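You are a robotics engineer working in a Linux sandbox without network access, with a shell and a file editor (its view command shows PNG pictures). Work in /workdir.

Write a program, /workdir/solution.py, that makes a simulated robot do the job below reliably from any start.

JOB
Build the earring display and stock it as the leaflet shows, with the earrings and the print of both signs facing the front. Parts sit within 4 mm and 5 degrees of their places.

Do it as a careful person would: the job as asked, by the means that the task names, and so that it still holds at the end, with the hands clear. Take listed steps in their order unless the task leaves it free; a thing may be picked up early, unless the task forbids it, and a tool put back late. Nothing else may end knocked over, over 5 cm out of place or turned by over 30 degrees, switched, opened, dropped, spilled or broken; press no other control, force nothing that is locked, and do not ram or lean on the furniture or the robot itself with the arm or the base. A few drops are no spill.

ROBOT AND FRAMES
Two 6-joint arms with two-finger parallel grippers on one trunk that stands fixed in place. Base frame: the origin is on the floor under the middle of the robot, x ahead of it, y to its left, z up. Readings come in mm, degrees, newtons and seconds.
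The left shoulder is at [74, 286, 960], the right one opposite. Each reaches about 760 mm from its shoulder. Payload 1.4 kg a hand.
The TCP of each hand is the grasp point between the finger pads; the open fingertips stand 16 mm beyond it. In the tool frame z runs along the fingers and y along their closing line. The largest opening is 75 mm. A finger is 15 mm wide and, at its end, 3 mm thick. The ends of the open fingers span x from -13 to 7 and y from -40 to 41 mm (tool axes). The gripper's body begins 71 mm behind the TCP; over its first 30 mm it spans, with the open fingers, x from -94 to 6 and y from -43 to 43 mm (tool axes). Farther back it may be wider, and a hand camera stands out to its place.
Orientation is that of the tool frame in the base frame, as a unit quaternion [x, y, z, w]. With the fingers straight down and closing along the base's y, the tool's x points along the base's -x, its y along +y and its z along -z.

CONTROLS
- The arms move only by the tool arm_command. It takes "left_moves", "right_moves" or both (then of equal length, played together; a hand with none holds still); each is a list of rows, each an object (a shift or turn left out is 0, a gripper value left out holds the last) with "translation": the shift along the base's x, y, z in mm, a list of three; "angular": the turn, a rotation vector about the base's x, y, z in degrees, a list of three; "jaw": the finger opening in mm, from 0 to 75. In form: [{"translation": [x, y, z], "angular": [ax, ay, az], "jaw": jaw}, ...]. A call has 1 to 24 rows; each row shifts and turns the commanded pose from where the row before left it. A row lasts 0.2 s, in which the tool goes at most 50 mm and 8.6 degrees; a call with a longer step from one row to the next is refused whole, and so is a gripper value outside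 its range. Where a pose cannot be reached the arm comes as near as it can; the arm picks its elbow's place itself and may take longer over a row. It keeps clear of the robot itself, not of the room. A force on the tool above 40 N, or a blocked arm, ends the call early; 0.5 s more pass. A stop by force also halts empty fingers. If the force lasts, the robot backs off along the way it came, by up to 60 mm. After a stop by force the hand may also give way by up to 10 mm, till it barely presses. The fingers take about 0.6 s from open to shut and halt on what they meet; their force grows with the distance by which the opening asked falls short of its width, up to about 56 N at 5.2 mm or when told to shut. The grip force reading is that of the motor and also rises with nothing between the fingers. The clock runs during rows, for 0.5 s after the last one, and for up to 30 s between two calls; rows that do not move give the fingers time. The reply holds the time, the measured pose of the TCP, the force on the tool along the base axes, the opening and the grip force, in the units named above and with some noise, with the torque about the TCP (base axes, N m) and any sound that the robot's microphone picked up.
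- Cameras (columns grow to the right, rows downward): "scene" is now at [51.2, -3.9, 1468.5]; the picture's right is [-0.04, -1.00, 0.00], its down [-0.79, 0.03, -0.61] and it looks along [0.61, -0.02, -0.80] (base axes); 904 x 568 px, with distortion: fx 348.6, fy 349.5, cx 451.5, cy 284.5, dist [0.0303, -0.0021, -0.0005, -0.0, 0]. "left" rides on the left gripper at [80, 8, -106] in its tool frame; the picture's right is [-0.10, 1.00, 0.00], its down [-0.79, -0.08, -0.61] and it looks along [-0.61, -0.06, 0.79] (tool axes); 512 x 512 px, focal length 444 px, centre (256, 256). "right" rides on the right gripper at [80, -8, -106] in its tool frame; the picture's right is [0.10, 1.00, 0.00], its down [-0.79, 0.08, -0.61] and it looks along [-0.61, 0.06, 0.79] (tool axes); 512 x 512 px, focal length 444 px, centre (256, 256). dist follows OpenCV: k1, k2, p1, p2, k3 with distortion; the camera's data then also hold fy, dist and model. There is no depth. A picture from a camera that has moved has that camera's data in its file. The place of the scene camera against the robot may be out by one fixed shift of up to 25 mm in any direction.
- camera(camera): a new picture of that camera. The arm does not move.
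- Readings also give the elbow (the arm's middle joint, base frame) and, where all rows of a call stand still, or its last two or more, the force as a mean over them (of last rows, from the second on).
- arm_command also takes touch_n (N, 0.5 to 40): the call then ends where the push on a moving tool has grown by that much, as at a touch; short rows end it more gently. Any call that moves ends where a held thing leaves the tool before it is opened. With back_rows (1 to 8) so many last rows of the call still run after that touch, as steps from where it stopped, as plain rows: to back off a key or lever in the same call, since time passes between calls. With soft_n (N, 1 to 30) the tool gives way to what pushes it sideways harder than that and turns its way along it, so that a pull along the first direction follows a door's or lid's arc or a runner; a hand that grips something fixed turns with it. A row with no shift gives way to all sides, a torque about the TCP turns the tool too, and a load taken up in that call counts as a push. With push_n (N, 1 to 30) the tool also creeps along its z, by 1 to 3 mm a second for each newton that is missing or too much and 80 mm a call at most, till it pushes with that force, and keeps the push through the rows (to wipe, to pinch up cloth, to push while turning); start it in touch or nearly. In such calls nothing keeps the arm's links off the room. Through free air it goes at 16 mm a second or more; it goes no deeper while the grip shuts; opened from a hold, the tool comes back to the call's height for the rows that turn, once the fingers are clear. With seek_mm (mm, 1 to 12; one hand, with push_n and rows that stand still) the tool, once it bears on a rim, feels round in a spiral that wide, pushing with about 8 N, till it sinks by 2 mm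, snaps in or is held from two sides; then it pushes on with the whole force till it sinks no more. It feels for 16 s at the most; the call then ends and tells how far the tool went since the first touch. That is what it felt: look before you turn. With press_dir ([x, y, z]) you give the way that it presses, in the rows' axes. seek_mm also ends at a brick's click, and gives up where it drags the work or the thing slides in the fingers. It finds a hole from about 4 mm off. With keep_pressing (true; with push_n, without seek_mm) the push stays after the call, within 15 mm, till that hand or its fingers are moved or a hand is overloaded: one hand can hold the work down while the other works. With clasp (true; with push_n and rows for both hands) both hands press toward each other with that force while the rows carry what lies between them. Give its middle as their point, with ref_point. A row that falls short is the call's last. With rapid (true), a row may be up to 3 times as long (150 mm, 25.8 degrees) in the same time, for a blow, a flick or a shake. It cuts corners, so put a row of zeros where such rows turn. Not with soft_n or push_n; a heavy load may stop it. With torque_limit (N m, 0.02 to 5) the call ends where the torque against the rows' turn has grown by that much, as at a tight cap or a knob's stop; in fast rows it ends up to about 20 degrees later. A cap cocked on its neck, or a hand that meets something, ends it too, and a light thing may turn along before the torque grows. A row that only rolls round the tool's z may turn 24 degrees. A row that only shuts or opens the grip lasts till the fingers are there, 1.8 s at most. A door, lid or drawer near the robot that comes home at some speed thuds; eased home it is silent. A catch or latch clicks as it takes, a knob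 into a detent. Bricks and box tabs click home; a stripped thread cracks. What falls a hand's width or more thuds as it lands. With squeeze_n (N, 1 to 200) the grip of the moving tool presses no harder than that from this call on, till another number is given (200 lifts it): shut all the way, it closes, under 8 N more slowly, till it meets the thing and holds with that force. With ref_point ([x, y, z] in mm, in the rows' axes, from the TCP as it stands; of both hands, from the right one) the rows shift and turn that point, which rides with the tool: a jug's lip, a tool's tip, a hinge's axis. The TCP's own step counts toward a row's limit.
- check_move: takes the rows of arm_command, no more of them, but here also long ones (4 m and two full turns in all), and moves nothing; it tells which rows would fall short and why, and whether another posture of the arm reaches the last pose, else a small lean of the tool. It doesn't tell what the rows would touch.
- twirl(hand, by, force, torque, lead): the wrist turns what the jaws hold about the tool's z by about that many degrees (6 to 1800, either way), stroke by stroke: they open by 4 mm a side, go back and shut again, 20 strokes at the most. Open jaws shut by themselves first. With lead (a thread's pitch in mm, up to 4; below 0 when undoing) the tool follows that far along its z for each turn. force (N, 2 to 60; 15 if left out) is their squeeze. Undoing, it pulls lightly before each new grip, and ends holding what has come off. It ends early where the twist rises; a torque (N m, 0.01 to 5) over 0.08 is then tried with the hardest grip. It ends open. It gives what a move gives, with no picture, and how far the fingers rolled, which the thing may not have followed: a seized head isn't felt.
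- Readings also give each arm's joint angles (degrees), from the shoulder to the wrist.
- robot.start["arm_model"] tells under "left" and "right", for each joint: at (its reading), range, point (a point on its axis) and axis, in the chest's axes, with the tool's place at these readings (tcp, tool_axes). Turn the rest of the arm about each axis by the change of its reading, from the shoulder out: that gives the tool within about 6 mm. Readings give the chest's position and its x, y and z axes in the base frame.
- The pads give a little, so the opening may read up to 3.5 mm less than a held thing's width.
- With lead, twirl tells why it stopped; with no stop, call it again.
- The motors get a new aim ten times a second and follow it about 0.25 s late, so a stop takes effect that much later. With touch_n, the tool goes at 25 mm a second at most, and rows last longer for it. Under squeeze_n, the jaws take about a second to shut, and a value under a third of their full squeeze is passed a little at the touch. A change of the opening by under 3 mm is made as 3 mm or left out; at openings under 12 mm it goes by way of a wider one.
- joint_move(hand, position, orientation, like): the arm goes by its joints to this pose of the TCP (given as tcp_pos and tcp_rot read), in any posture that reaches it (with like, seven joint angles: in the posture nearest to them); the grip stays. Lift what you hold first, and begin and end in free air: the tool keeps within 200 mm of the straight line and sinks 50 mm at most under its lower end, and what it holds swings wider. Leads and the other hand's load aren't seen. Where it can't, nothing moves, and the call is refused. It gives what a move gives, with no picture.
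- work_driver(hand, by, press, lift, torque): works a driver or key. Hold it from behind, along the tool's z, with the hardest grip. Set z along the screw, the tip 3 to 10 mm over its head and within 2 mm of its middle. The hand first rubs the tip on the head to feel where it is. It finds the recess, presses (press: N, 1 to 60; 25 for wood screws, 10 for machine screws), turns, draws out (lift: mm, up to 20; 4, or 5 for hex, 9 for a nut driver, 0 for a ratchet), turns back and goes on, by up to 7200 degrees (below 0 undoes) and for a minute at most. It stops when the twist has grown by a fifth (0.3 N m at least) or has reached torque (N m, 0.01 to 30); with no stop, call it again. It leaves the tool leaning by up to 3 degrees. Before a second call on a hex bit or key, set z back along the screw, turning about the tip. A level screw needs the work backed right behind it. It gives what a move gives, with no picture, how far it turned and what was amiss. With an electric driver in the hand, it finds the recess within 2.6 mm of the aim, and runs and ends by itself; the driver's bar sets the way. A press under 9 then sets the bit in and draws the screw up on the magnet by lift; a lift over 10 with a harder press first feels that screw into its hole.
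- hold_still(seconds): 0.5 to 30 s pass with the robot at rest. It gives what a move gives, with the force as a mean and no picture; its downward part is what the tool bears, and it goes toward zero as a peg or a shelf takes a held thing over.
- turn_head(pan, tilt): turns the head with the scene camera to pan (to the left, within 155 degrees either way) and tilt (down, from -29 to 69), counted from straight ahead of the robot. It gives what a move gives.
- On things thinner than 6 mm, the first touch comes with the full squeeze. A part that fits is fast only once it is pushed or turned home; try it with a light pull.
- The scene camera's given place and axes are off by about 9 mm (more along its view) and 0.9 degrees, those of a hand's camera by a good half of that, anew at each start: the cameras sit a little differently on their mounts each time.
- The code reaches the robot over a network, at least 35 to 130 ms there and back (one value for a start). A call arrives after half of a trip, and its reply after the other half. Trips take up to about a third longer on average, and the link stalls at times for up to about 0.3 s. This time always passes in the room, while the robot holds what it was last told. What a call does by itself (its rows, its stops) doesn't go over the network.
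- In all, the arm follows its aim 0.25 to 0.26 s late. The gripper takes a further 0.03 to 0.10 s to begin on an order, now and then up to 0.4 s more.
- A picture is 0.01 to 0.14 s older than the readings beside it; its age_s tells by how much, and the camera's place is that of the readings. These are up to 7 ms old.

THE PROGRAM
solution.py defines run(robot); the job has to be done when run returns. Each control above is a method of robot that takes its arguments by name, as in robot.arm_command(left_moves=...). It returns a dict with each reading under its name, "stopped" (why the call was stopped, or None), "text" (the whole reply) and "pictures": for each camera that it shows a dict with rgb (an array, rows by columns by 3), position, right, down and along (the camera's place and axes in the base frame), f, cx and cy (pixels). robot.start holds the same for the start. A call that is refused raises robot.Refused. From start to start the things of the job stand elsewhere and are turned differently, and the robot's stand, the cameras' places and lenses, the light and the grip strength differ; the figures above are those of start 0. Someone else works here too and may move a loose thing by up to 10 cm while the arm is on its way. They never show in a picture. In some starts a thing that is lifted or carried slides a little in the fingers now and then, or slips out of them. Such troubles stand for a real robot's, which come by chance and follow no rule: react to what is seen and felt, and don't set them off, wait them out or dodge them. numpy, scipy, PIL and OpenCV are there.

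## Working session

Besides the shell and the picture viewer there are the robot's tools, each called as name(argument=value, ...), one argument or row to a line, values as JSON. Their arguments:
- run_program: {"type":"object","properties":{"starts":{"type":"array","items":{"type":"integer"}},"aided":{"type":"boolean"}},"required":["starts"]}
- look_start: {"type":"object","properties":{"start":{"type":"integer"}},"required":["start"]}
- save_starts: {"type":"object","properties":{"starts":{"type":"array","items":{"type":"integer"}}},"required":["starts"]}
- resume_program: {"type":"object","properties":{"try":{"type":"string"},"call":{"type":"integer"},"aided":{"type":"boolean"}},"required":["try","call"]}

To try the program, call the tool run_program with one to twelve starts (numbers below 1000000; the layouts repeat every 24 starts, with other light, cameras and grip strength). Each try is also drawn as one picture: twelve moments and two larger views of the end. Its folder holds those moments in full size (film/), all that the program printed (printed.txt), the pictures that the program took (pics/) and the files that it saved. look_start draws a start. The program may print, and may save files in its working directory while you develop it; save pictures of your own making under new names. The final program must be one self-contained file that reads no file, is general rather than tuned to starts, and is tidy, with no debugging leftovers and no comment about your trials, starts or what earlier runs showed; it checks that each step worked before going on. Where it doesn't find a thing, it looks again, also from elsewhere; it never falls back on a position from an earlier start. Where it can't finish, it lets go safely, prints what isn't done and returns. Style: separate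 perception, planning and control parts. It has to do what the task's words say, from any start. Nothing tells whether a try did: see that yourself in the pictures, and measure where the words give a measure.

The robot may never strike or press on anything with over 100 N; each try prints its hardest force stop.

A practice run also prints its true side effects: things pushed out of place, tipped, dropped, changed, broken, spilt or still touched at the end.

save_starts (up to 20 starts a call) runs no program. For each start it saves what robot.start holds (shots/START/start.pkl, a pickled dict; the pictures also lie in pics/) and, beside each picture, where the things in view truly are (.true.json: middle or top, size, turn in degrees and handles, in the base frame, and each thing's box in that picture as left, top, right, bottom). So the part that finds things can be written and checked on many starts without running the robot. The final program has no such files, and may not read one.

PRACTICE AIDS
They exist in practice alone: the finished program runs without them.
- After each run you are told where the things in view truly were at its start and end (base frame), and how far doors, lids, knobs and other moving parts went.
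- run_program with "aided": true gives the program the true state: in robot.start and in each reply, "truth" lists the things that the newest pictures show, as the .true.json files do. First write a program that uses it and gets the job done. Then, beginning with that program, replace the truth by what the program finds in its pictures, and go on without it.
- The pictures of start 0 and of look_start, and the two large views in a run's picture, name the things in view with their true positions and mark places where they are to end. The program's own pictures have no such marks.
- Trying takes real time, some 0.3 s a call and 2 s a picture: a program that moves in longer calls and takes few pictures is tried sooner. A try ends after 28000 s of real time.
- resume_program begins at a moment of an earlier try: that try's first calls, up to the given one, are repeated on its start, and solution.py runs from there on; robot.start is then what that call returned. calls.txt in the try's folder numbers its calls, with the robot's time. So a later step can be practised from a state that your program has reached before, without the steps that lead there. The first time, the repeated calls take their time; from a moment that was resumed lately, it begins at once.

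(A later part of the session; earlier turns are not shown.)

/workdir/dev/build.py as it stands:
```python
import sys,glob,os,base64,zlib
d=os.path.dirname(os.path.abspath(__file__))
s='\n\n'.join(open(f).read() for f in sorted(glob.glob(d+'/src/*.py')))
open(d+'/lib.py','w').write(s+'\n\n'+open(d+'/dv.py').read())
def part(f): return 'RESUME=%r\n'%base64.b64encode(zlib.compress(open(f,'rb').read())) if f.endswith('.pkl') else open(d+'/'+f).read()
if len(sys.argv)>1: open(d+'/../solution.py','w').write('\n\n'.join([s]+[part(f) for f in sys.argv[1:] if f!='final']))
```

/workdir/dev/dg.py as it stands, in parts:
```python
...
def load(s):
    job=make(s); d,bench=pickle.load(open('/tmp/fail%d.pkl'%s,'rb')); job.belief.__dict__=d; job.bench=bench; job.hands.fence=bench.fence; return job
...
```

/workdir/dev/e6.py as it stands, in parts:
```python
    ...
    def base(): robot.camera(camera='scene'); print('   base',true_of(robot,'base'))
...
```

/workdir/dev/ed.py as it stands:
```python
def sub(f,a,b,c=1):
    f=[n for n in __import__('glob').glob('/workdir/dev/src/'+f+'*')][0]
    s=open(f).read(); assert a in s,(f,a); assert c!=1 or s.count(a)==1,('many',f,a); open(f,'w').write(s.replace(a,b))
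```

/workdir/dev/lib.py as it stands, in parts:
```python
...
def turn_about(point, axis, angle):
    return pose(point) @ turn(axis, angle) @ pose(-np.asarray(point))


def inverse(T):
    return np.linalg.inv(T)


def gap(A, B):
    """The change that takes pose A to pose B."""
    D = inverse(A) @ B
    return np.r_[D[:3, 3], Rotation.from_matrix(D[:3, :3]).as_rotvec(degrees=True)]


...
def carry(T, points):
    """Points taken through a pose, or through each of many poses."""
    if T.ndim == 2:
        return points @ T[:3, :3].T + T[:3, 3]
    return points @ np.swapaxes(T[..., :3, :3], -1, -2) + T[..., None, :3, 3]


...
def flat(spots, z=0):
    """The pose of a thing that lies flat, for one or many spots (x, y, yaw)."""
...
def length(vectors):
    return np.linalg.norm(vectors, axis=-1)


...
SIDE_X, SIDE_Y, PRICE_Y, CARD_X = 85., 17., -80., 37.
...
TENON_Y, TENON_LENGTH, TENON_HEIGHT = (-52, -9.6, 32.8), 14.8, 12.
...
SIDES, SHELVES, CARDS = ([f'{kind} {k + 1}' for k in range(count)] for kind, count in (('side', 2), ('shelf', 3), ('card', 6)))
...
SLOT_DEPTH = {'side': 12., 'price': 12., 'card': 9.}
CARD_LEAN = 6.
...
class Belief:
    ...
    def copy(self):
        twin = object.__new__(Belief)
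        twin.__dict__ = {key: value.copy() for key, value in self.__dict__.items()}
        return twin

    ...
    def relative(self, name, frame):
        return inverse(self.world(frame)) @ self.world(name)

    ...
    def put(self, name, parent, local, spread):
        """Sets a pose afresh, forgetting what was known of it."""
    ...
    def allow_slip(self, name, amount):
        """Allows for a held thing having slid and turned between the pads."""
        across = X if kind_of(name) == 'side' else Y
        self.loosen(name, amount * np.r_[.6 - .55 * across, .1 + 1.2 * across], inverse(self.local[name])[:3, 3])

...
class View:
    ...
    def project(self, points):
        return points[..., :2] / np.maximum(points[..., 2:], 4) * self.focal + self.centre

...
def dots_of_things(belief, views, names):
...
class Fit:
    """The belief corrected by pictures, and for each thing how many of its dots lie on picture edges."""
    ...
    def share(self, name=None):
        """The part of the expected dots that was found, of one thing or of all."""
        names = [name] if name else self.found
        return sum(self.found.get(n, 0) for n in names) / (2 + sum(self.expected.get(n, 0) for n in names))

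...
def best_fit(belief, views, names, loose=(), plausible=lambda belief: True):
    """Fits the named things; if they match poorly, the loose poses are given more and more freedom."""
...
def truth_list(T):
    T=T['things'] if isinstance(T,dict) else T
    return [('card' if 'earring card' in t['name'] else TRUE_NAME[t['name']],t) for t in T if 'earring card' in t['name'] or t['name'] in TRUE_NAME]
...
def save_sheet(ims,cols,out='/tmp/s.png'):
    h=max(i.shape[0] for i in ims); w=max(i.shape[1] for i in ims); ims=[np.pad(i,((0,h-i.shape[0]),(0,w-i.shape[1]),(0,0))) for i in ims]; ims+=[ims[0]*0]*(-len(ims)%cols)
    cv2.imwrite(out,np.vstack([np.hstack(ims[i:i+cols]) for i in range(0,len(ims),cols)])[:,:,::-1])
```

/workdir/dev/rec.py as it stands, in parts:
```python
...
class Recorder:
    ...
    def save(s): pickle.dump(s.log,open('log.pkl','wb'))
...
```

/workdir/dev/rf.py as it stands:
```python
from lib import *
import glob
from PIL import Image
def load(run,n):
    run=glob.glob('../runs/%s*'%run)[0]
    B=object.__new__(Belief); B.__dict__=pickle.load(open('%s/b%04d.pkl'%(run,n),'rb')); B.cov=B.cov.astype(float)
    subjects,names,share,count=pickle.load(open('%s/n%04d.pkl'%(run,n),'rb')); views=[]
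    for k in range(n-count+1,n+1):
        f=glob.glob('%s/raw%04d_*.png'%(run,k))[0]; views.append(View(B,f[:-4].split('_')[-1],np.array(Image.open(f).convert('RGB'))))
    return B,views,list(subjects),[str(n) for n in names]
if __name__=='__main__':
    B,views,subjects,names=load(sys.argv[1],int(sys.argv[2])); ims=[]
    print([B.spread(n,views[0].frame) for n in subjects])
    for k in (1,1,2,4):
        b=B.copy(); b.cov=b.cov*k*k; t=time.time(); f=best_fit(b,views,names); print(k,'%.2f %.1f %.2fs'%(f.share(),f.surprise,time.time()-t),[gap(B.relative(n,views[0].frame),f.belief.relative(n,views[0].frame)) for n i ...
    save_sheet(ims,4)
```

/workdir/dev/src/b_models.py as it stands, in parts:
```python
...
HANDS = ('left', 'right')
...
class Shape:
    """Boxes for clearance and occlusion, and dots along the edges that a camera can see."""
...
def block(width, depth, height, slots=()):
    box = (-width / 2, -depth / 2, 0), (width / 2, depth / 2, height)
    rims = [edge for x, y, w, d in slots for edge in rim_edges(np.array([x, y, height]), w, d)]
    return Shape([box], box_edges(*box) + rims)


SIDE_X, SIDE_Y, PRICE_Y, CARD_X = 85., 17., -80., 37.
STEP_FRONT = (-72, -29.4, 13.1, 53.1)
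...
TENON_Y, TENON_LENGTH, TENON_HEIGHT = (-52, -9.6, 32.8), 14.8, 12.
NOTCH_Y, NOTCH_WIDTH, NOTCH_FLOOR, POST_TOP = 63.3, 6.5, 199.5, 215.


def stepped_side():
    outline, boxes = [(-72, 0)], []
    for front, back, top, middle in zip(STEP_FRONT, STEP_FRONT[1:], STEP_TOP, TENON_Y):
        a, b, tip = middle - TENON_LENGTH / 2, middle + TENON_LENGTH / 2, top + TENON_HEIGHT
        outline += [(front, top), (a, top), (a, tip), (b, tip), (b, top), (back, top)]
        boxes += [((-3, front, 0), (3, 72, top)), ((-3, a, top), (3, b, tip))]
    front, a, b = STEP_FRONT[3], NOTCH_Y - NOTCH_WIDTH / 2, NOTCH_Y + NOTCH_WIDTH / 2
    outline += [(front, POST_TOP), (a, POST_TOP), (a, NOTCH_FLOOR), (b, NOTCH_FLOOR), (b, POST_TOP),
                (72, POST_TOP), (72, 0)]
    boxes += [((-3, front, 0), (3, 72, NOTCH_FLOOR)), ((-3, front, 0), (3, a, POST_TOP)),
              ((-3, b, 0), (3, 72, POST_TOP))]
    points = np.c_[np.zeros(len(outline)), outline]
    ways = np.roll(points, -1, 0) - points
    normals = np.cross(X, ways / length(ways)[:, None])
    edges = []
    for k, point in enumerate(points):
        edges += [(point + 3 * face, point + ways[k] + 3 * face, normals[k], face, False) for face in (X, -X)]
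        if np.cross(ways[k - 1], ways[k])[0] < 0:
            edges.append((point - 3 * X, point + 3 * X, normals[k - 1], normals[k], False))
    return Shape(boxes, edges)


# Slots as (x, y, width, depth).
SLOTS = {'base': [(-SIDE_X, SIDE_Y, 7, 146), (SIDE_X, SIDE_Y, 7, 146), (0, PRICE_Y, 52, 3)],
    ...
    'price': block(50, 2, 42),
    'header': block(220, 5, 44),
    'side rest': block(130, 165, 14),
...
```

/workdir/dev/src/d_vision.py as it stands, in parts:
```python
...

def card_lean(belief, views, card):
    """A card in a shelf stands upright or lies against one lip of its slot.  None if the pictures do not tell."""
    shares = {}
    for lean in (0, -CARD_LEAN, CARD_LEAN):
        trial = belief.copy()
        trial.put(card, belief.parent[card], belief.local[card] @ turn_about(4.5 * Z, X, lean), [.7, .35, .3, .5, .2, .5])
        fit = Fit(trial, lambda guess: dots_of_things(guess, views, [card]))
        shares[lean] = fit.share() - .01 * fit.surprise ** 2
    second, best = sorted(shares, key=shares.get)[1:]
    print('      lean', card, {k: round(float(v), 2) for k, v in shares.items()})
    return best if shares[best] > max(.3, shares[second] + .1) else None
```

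```bash
cd /workdir/dev; cat > cl2.py <<'E'
from lib import *
import glob
run=glob.glob('../runs/%s*'%sys.argv[1])[0]
L=pickle.load(open(run+'/log.pkl','rb')); H={}; t=0; base=None
for n,name,kw,r in L:
    t=r.get('time',t)
    if r.get('truth') is not None and name=='camera':
        T=truth_list(r['truth'])
        for k,c in T:
            if k=='base': base=c
            if k=='card' and c['centre'][2]>800:
                z=c['centre'][2]; lev=int(round((z-813)/42)); p=carry(inverse(flat((*base['centre'][:2],base['yaw']))),np.array(c['centre'],float))
                if abs(z-813-42*lev)>2 or abs(abs(p[0])-37)>6 or lev>2 or abs(p[1]-SIDE_Y-TENON_Y[lev])>8: continue
                h=H.setdefault('BMT'[lev]+'LR'[int(p[0]>0)],[]); v='%d%s'%(c['tilt'],'b' if p[1]-SIDE_Y-TENON_Y[lev]>0.3 and c['tilt']>1 else '')
                if h and h[-1][0]==v: h[-1][2]=t
                else: h.append([v,t,t])
for k,h in H.items(): print(k,' '.join('%s[%d-%d]'%tuple(x) for x in h))
E
python3 cl2.py 024; for r in 018 019 020; do python3 cl2.py $r 2>&1 | tail -4; done; python3 - <<'E'
import pickle
L=pickle.load(open('/workdir/runs/024_start13/log.pkl','rb'))
for n,name,kw,r in L:
    if n==719: print([t for t in (r['truth']['things'] if isinstance(r['truth'],dict) else r['truth']) if 'card' in t['name'] or 'header' in t['name']][:3])
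E
```

```text
TR 1[553-553] 6[559-1230] 6b[1236-1236] 2[1242-1353] 6[1357-1567] 3[1571-1788] 6[1795-2037] 5[2040-2040] 6[2046-2086] 6b[2093-2261] 1[2267-2304] 0[2307-2307] 6b[2313-2440] 6[2444-2448] 6b[2455-2650] 1[2657-2682] 0[2687-3346]
TL 0[604-604] 2[609-639] 6[642-1188] 6b[1191-1191] 6[1203-1951]
MR 0[651-651] 2[656-700] 6[703-1092] 3b[1097-1254] 6[1260-1419] 6b[1424-1424] 6[1430-1531] 6b[1539-1631] 6[1634-2470] 6b[2475-2711] 2[2714-3076] 6[3085-3346]
ML 0[712-744] 6[747-1068] 2[1072-1092] 6[1097-1458] 3[1461-1481] 6[1484-2078] 4[2080-2080] 7b[2086-2086] 10b[2093-2093] 6b[2110-2304] 10b[2307-2307] 12b[2313-2320] 6b[2328-2493] 6[2496-2500] 3[2507-2566] 4[2576-2678] 6[2682-2874] 1[2877-2899] 0[2905-2936] 6[2946-3197] 4[3202-3220] 3[3229-3326] 2[3330-3346]
BR 1[756-756] 6[761-1154] 0[1157-1188] 6[1191-1892] 2b[1896-1951] 6[1965-2177] 2b[2179-2261] 6[2267-2524] 2b[2527-2549] 6[2552-2899] 6b[2905-2905] 1[2911-3164] 0[3171-3346]
BL 0[838-838] 6[843-1746] 0[1752-1782] 6[1788-2933] 0[2936-2936] 6[2946-3217] 2b[3220-3220] 6[3229-3346]
[{'name': 'pink earring card', 'centre': [330.0, -9.0, 813.0], 'size': [55.0, 5.0, 60.0], 'yaw': -90.0, 'tilt': 6, 'foot_top_z': [783.0, 843.0]}, {'name': 'teal earring card', 'centre': [413.0, -10.0, 897.0], 'size': [55.0, 5.0, 60.0], 'yaw': -90.0, 'tilt': 6, 'foot_top_z': [867.0, 927.0]}, {'name': 'white earring card', 'centre': [372.0, -9.0, 855.0], 'size': [55.0, 5.0, 60.0], 'yaw': -90.0, 'tilt': 6, 'foot_top_z': [825.0, 885.0]}]
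```

```bash
cd /workdir/runs/024_start13; awk '$1>=696 && $1<=720' printed.txt | cut -c1-150; grep -n "FORK card 1" printed.txt | tr '\n' ' ' | cut -c1-900; python3 -c "
import cv2,numpy as np,glob
fs=sorted(glob.glob('fit07[012]*.jpg')); print(fs)
a=cv2.imread('fit0715.jpg'); b=cv2.imread(fs[1])
cv2.imwrite('/tmp/s.png',np.vstack([b,a]))"
```

```text
696 held 4.00 [-3.1,0.5,-1.,0.1,-1.1,0.2]
700     high [4.,-2.6,43.4] [9.5,5.3,56.9] [4.,4.5,-2.9] lean [0.4,2.1]
703     hover [6.4,5.1,19.4] [9.9,3.5,33.6] [3.1,4.8,0.4] lean [0.4,1.5]
706     land [3.3,1.3,5.9] [5.9,1.2,18.4] [2.1,4.2,-0.1] lean [0.4,1.3]
709     hover [2.6,0.2,4.7] [6.1,1.9,19.1] [2.6,4.8,-0.7] lean [-0.8,-0.6]
712     land [-2.,-0.8,1.6] [0.2,1.6,3.2] [2.2,0.5,-0.8] lean [-1.,-1.6]
715     press [-2.,-1.1,-8.2] [0.6,-0.4,-9.1] [-0.8,-0.3,-0.2] lean [-0.2,-0.8]
720     DONE [-0.8,-0.4,-11.2] [0.5,-0.1,-12.5] [-0.4,-0.5,-0.1] T[447,-45,958]/-90/0
720 PUSH right 5 5 [6.1,-129.5,23.1] [-0.4,-0.,-0.9]
203:734 FORK card 1 left 2.68 [0.,-3.,66.6] [0.,0.3,-1.] 244:876 FORK card 1 left 2.83 [0.,-3.,66.6] [0.,0.3,-1.] 284:1015 FORK card 1 left 2.84 [0.,-3.,66.6] [0.,0.3,-1.] 340:1202 FORK card 1 left 2.93 [0.,-3.,66.6] [0.,0.3,-1.] 381:1349 FORK card 1 left 2.86 [0.,-3.,66.6] [0.,0.3,-1.] 415:1464 FORK card 1 left 2.76 [0.,-3.,66.6] [0.,0.3,-1.] 427:1494 FORK card 1 left 2.75 [0.,-3.,66.6] [0.,0.3,-1.] 470:1639 FORK card 1 left 2.79 [0.,-3.,66.6] [0.,0.3,-1.] 505:1768 FORK card 1 left 2.86 [0.,-3.,66.6] [0.,0.3,-1.] 550:1920 FORK card 1 left 2.86 [0.,-3.,66.6] [0.,0.3,-1.] 598:2088 FORK card 1 left 2.87 [0.,-3.,66.6] [0.,0.3,-1.] 626:2179 FORK card 1 left 2.83 [0.,-3.,66.6] [0.,0.3,-1.] 656:2268 FORK card 1 left 2.79 [0.,-3.,66.6] [0.,0.3,-1.] 686:2364 FORK card 1 left 2.77 [0.,-3.,66.6] [0.,0.3,-1.] 
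['fit0700.jpg', 'fit0703.jpg', 'fit0706.jpg', 'fit0709.jpg', 'fit0712.jpg', 'fit0715.jpg', 'fit0720.jpg', 'fit0724.jpg', 'fit0726.jpg']
```

View /tmp/s.png

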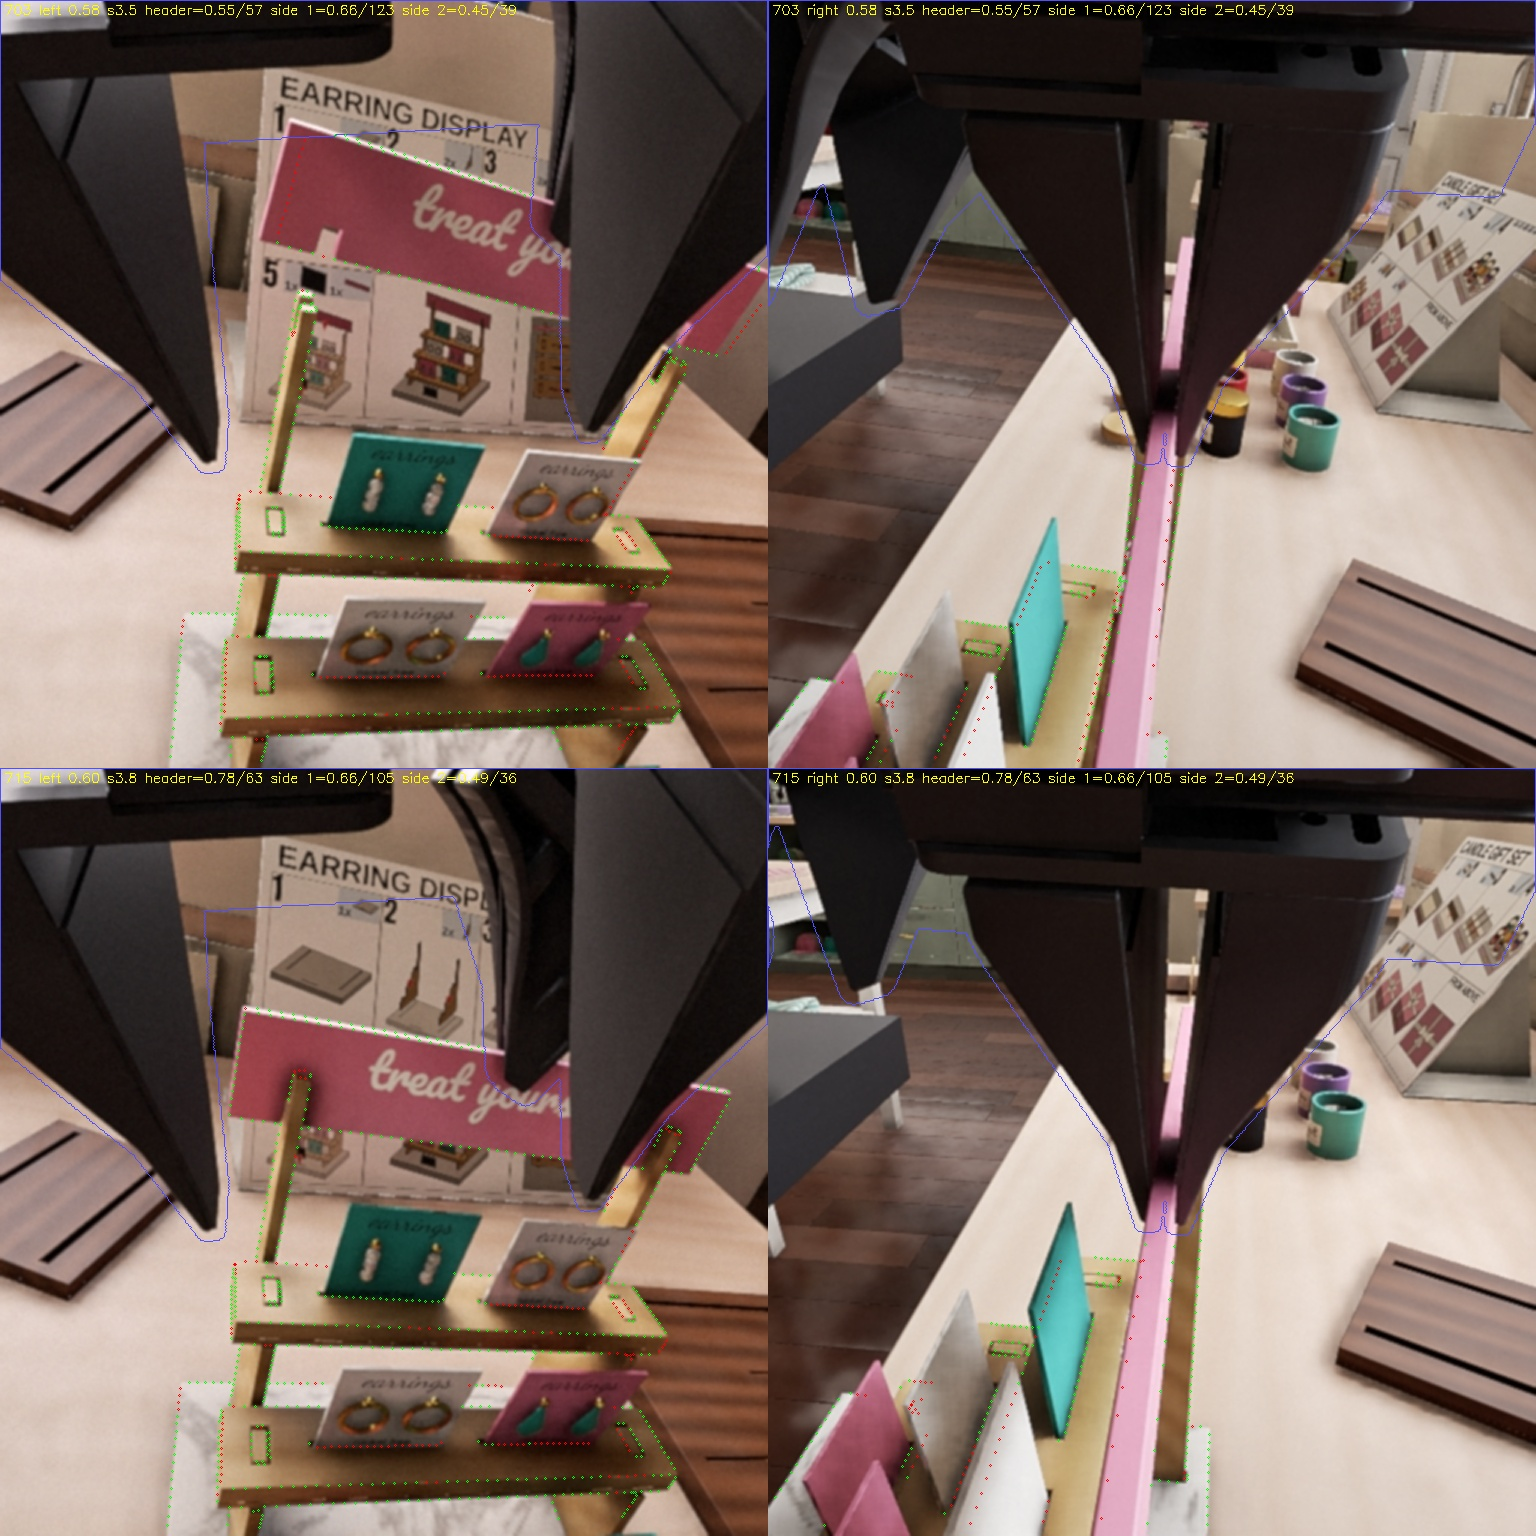

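```bash
cd /workdir/dev; sed -n '410,428p' ../runs/024_start13/printed.txt | grep -v 'lean card' | cut -c1-150; python3 - <<'E'
from ed import sub
s=open('src/b_models.py').read()
a=s.index("    points = np.c_[np.zeros(len(outline)), outline]"); b=s.index("# Slots as")
s=s[:a]+'''    return Shape(boxes, plate_edges(np.c_[np.zeros(len(outline)), outline], 3 * X))


def header_sign():
    a, b, outline = SIDE_X - HALVING_WIDTH / 2, SIDE_X + HALVING_WIDTH / 2, []
    for x0, x1 in ((-b, -a), (a, b)):
        outline += [(x0, 0), (x0, HALVING_DEPTH), (x1, HALVING_DEPTH), (x1, 0)]
    outline += [(110, 0), (110, 44), (-110, 44), (-110, 0)]
    boxes = [((x0, -2.5, z), (x1, 2.5, 44)) for x0, x1, z in ((-110, 110, HALVING_DEPTH), (-110, -b, 0), (-a, a, 0), (b, 110, 0))]
    return Shape(boxes, plate_edges(np.insert(outline, 1, 0, axis=1), 2.5 * Y))


'''+s[b:]
s=s.replace("SIDE_X, SIDE_Y, PRICE_Y, CARD_X =",'''def plate_edges(outline, half):
    """The edges of a plate whose outline runs clockwise as seen from the side that 'half', half its thickness, points to."""
    across, ways = half / length(half), np.roll(outline, -1, 0) - outline
    normals = np.cross(across, ways / length(ways)[:, None])
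    edges = []
    for k, point in enumerate(outline):
        edges += [(point + way * half, point + ways[k] + way * half, normals[k], way * across, False) for way in (1, -1)]
        if np.cross(ways[k - 1], ways[k]) @ across < 0:
            edges.append((point - half, point + half, normals[k - 1], normals[k], False))
    return edges


SIDE_X, SIDE_Y, PRICE_Y, CARD_X =''')
s=s.replace("199.5, 215.\n","199.5, 215.\nHALVING_WIDTH, HALVING_DEPTH = 7.5, 12.\n").replace("'header': block(220, 5, 44)","'header': header_sign()")
open('src/b_models.py','w').write(s)
E
python3 build.py; cat > /tmp/q.py <<'E'
import sys; sys.path.insert(0,'/workdir/dev')
from rf import *
ims=[]
for n in (700,703,706):
    B,views,subjects,names=load('024',n); b=B.copy(); b.allow_slip('header',4); f=best_fit(b,views,names); print(n,f.share('header'),gap(B.local['header'],f.belief.local['header']))
    v=views[0]; T=f.belief.relative('header',v.frame)
    G=np.stack(np.meshgrid(np.arange(-115,-65,.1),[-2.5],np.arange(30,-10,-.1),indexing='ij'),-1)[:,0].transpose(1,0,2)
    im=cv2.remap(v.image,v.project(carry(T,G)).astype(np.float32),None,cv2.INTER_CUBIC).clip(0,255).astype(np.uint8)
    for x in(-110,-88.75,-81.25): im[::6,int((x+115)*10)]=(0,255,0)
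    for z in(0,12): im[int((30-z)*10),::6]=(0,255,0)
    ims.append(im)
for n in (1464,1478,1490): 
    fs=sorted(glob.glob('../runs/024*/fit1[45]*.jpg')); 
fs=[f for f in fs if 1464<int(f[-8:-4])<1500]; print([f[-8:-4] for f in fs])
ims+=[cv2.resize(cv2.imread(f)[:,:768,::-1],(500,500)) for f in fs[:9]]
save_sheet(ims,4)
E
python3 /tmp/q.py
```

```text
1464 LEANS {'card 1': 6.0, 'card 2': 6.0, 'card 3': 6.0, 'card 4': None, 'card 5': 6.0, 'card 6': 6.0} ['T[414,-10,897]/-90/6', 'T[413,-83,897]/-90/6'
1464 FORK card 1 left 2.76 [0.,-3.,66.6] [0.,0.3,-1.]
Setback: stopped in row 1 (left hand): the held thing left the tool; the commanded pose is now the measured one.
1494 LEANS {'card 1': None, 'card 2': 6.0, 'card 3': 6.0, 'card 4': 6.0, 'card 5': 6.0, 'card 6': 6.0} ['T[394,-12,881]/-85/81', 'T[414,-83,897]/-91/6
1494 FORK card 1 left 2.75 [0.,-3.,66.6] [0.,0.3,-1.]
700 0.6768480354933745 [-5.24  0.74 -3.56  0.87  1.29 -0.39]
703 0.7406000459240026 [-4.35  0.13  2.14 -0.03 -0.07  0.11]
706 0.5446094322905957 [-0.17  0.1   1.05 -0.09 -0.15  0.14]
['1468', '1470', '1472', '1484', '1488', '1491', '1494', '1498']
```

View /tmp/s.png

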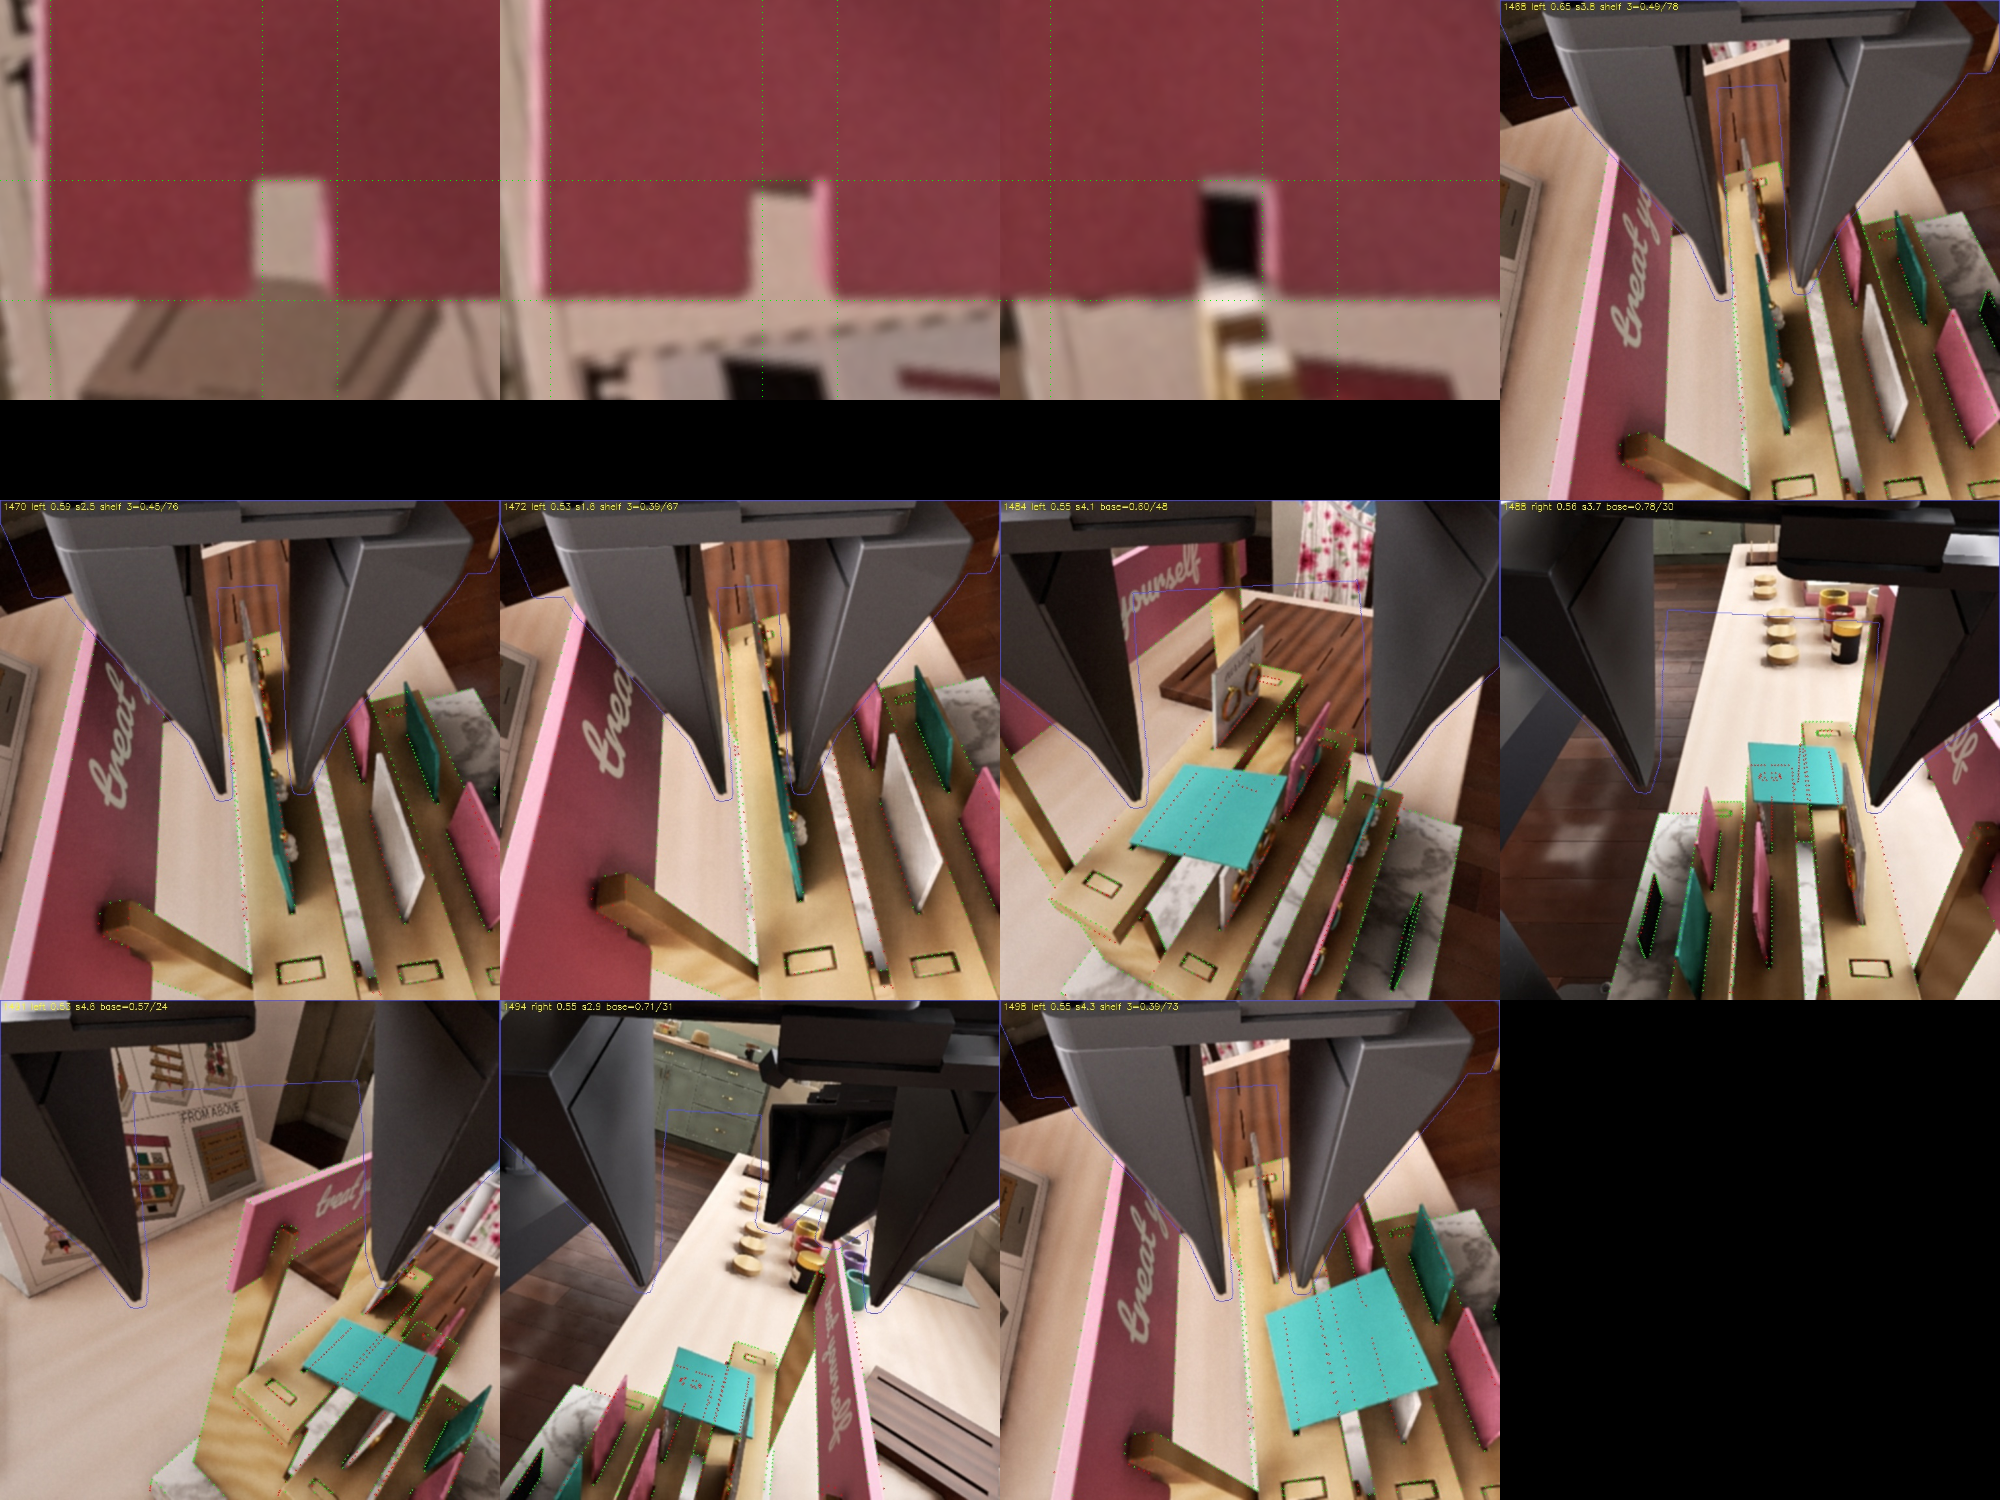

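```bash
cd /workdir/dev; sed -i 's/HALVING_WIDTH, HALVING_DEPTH = 7.5, 12./HALVING_WIDTH, HALVING_DEPTH = 8., 12./' src/b_models.py; python3 build.py; cat > /tmp/q.py <<'E'
import sys; sys.path.insert(0,'/workdir/dev')
from rf import *
L=pickle.load(open('/workdir/runs/024_start13/log.pkl','rb'))
for n,name,kw,r in L:
    if 1472<=n<=1480 and name=='arm_command': print(n,[ {k:np.round(v,1).tolist() for k,v in x.items()} for x in kw.get('left_moves',[])[:2]],r['left_opening'],r['left_gripper_force'],r['stopped'],[l for l in r['text'].split('\n') if 'sound' in l or 'heard' in l])
for f in sorted(glob.glob('../runs/024*/n0*.pkl')):
    n=int(f[-8:-4]); sub=pickle.load(open(f,'rb'))
    if n>720 or sub[3]<2: continue
    B,views,subjects,names=load('024',n); s=subjects[0]
    if B.parent[s] not in HANDS: continue
    f0=Fit(B,lambda g:dots_of_things(g,views,[s])); b=B.copy(); b.allow_slip(s,5); t=time.time(); f1=Fit(b,lambda g:dots_of_things(g,views,[s]))
    d=gap(B.local[s],f1.belief.local[s])
    if abs(f1.share()-f0.share())>.03 or length(d)>1.5: print(n,s,'%.2f %.2f'%(f0.share(),f1.share()),d,'%.2fs'%(time.time()-t))
E
python3 /tmp/q.py
```

```text
1473 [{'translation': [1.2, 0.5, -0.6], 'angular': [0.0, -0.0, 0.3]}] 22.0 0.2 None []
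1474 [{'translation': [3.6, -3.5, 33.7], 'angular': [-3.3, -3.1, -0.0]}] 22.0 0.0 None []
1475 [{'translation': [-8.0, -0.8, -35.1], 'angular': [2.8, 3.4, 0.9]}] 22.0 0.2 None []
1476 [{'jaw': 4.9}] 5.0 5.1 stopped in row 1 (left hand): the held thing left the tool; the commanded pose is now the measured one []
1477 [{'translation': [11.6, 3.2, 12.9], 'angular': [-3.2, -0.9, 3.7]}, {'translation': [-0.4, 0.5, -8.9], 'angular': [1.2, 1.1, -0.0]}] 4.0 0.0 None []
1478 [{'translation': [-1.9, -2.5, 37.9], 'angular': [-5.8, -1.4, 2.6]}, {'translation': [-20.9, -2.8, 30.4], 'angular': [0.6, -0.4, -1.0]}] 4.0 0.0 None []
1479 [{'translation': [-21.5, 5.9, -5.5], 'angular': [-0.8, -0.6, 6.4]}, {'translation': [-9.5, 1.9, -2.6], 'angular': [-0.4, -0.3, 2.9]}] 4.0 0.0 None []
393 shelf 3 0.83 0.83 [-0.26  0.03 -0.07  0.11  2.11  0.04] 0.18s
436 card 2 0.70 0.66 [ 2.93  0.    1.43  0.37 -0.85  1.13] 0.06s
439 card 2 0.70 0.73 [ 1.73  0.07  0.58  0.36 -1.13  1.03] 0.05s
442 card 2 0.73 0.75 [ 1.2   0.52 -0.06  0.44 -0.96 -0.03] 0.05s
448 card 2 0.71 0.75 [ 0.69 -0.09  1.72  0.09  0.25  0.77] 0.04s
481 card 1 0.70 0.73 [ 2.14 -0.22 -0.46 -0.18 -1.66  0.15] 0.05s
516 card 3 0.76 0.76 [-1.04 -0.1  -1.69 -0.05  0.16 -0.07] 0.04s
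542 card 6 0.70 0.73 [-0.48  0.28 -0.06  0.13  0.38 -0.11] 0.05s
583 card 4 0.81 0.82 [ 1.08 -0.03 -0.62 -0.01 -1.07  0.09] 0.05s
633 card 5 0.69 0.73 [ 1.77 -0.34  0.33 -0.19 -1.22  0.43] 0.05s
636 card 5 0.61 0.68 [ 1.93 -0.73 -0.87 -0.52 -1.87  0.52] 0.05s
639 card 5 0.58 0.69 [-0.49 -0.76 -0.27 -0.43  0.28  0.7 ] 0.04s
669 price 0.73 0.75 [-0.93 -0.48  0.31 -0.35  1.11  0.52] 0.04s
672 price 0.60 0.65 [-0.6  -0.67 -0.5  -0.71  0.31  0.35] 0.04s
675 price 0.71 0.77 [-1.37 -0.42  0.43 -0.4   1.71  0.15] 0.04s
700 header 0.76 0.76 [-5.7   0.62 -1.1   0.48  0.84 -0.3 ] 0.07s
703 header 0.75 0.76 [-3.81  0.33  1.36  0.25 -0.1   0.09] 0.11s
706 header 0.78 0.81 [-4.41  0.29  1.03  0.05 -0.26  0.05] 0.11s
709 header 0.60 0.79 [-5.24  0.26  1.26  0.03 -0.19 -0.08] 0.11s
712 header 0.81 0.83 [-4.61  0.27  1.27  0.09 -0.13 -0.12] 0.10s
```

```bash
cd /workdir/dev; python3 - <<'E'
s=open('src/d_vision.py').read()
a=s.index("def card_lean(")
s=s[:a]+'''def leaning(place, lean):
    """A card's pose in its shelf when it leans to the front by an angle."""
    return place @ turn_about(SLOT_DEPTH['card'] / 2 * Z, X, lean)


def card_lean(belief, views, card, place):
    """How far a card leans to the front in its slot.  None if the pictures do not tell."""
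    results = []
    for lean in np.linspace(-CARD_LEAN, CARD_LEAN, 7):
        trial = belief.copy()
        trial.put(card, belief.parent[card], leaning(place, lean), [.7, .3, .3, .7, .2, .5])
        fit = Fit(trial, lambda guess: dots_of_things(guess, views, [card]))
        results.append((fit.share() - .01 * fit.surprise ** 2, gap(place, fit.belief.local[card])[3]))
    share, lean = max(results)
    rival = max(other_share for other_share, other_lean in results if abs(other_lean - lean) > 3.2)
    card_lean.dbg = share, lean, rival, fit.expected.get(card, 0)
    return lean if share > max(.4, rival + .1) else None
'''
open('src/d_vision.py','w').write(s)
E
python3 build.py; cat > le.py <<'E'
from rf import *
run=sys.argv[1]; lo,hi,step=map(int,sys.argv[2:5])
L={n:r for n,name,kw,r in pickle.load(open(glob.glob('../runs/%s*'%run)[0]+'/log.pkl','rb'))}; R=[]
for f in sorted(glob.glob('../runs/%s*/n[0-9]*.pkl'%run))[::step]:
    n=int(f[-8:-4])
    if not lo<n<hi: continue
    B,views,subjects,names=load(run,n); T=truth_list(L[n]['truth']); base=[t for k,t in T if k=='base']
    if not base: continue
    base=flat((*base[0]['centre'][:2],base[0]['yaw']))
    for card in CARDS:
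        if B.parent[card] not in SHELVES or (subjects[0]!='base' and B.parent[card]!=subjects[0]): continue
        p=carry(B.relative(card,'base'),30*Z); c=[(t,carry(inverse(base),np.array(t['centre'],float))-(0,0,740)) for k,t in T if k=='card']; c=[x for x in c if length(x[1]-p)<8]
        if not c: continue
        t,q=c[0]; lev=int(round((q[2]-73)/42)); true=t['tilt']*(-1 if q[1]-SIDE_Y-TENON_Y[lev]>-.3 else 1)
        place=B.local[card].copy(); place[:3,:3]=np.round(place[:3,:3]); place[:3,3]=np.sign(place[0,3])*CARD_X,0,3
        near=length(B.relative(card,views[0].camera)[:2,3])<30
        e=card_lean(B,views,card,place); R.append((n,CARDS.index(card),subjects[0]=='base',near,true,*card_lean.dbg))
R=np.array(R,float); np.save('/tmp/le.npy',R)
E
cat > le2.py <<'E'
import numpy as np; np.set_printoptions(precision=2,suppress=True,linewidth=200)
R=np.load('/tmp/le.npy'); n,c,far,near,true,share,lean,rival,exp=R.T; ok=share>np.maximum(.4,rival+.1); err=np.where(abs(true)<5,abs(lean)-abs(true),lean-true)
for name,m in(('far',far>0),('own',(far==0)&(near>0)),('neighbour',(far==0)&(near==0))):
    print(name,m.sum(),'told %.2f'%ok[m].mean(),'err pct',np.percentile(abs(err[m&ok]),[50,80,95,100]),'untold err',np.percentile(abs(err[m&~ok]),[50,80]) if (m&~ok).any() else '')
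print(R[ok&(abs(err)>1.6)][:20])
E
time python3 le.py 024 722 1460 2; python3 le2.py
```

```text
far 24 told 0.83 err pct [0.23 0.54 1.48 2.07] untold err [0.   0.24]
own 100 told 0.96 err pct [0.46 0.83 0.99 1.09] untold err [0.53 0.71]
neighbour 100 told 0.95 err pct [0.33 0.92 1.29 1.8 ] untold err [1.78 2.08]
[[ 734.      1.      1.      0.      6.      0.49    3.93    0.32   35.46]
 [1211.      1.      0.      0.     -3.      0.47   -1.39    0.34   32.22]
 [1363.      1.      0.      0.     -3.      0.53   -1.2     0.38   35.46]]
real	0m46.657s
user	1m32.046s
sys	0m0.228s
```

```bash
cd /workdir/dev; cat > /tmp/q.py <<'E'
import sys; sys.path.insert(0,'/workdir/dev')
from lib import *
L=pickle.load(open('/workdir/runs/024_start13/log.pkl','rb'))
for n,name,kw,r in L:
    if 85<=n<=97 and name=='arm_command':
        rows=kw['left_moves']; print(n,len(rows),np.cumsum([x.get('translation',[0]*3) for x in rows],0)[[-2 if len(rows)>1 else 0,-1]].round().tolist(),np.cumsum([x.get('angular',[0]*3) for x in rows],0)[-2:][0],r['left_tcp_pos'],r['left_force'],r['time'])
E
python3 /tmp/q.py
```

```text
85 1 [[0, 0, 0], [0, 0, 0]] [0 0 0] [518.8, -4.1, 777.7] [-1.3, 0.2, 2.9] 137.3
86 17 [[-62.0, 12.0, 0.0], [-36.0, 5.0, 17.0]] [ 1.06  4.13 -5.34] [487.0, 4.6, 778.3] [3.1, -0.9, -0.6] 141.3
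87 1 [[6.0, -2.0, -6.0], [6.0, -2.0, -6.0]] [-1.25 -1.45  0.09] [487.9, 5.3, 777.5] [0.0, -0.1, 0.1] 142.0
89 16 [[-53.0, 16.0, -9.0], [-30.0, 8.0, 6.0]] [ 3.1   6.91 -4.85] [457.9, 15.2, 776.7] [-1.0, 1.2, -1.5] 146.1
90 1 [[1.0, 3.0, -8.0], [1.0, 3.0, -8.0]] [-0.35 -0.19  0.89] [458.3, 15.9, 776.4] [2.8, -2.6, -1.1] 146.9
92 18 [[-55.0, 22.0, -9.0], [-30.0, 11.0, 6.0]] [ 3.45  7.16 -5.27] [427.0, 28.9, 775.3] [0.7, 0.3, -1.5] 151.4
93 1 [[-1.0, 3.0, -7.0], [-1.0, 3.0, -7.0]] [-0.   -0.04  0.67] [427.1, 28.8, 774.8] [2.8, -2.2, -0.1] 152.1
95 18 [[-63.0, 26.0, -8.0], [-37.0, 14.0, 6.0]] [ 3.57  5.55 -3.86] [397.9, 39.3, 774.9] [-0.4, 2.2, 3.9] 155.9
96 1 [[0, 0, 0], [0, 0, 0]] [0 0 0] [397.0, 39.9, 774.9] [0.0, 1.2, 1.2] 157.2
97 6 [[-21.0, 1.0, 25.0], [-24.0, 2.0, 29.0]] [ 1.15 -0.04 -2.18] [366.2, 39.2, 796.2] [2.7, -1.4, -1.4] 159.0
```

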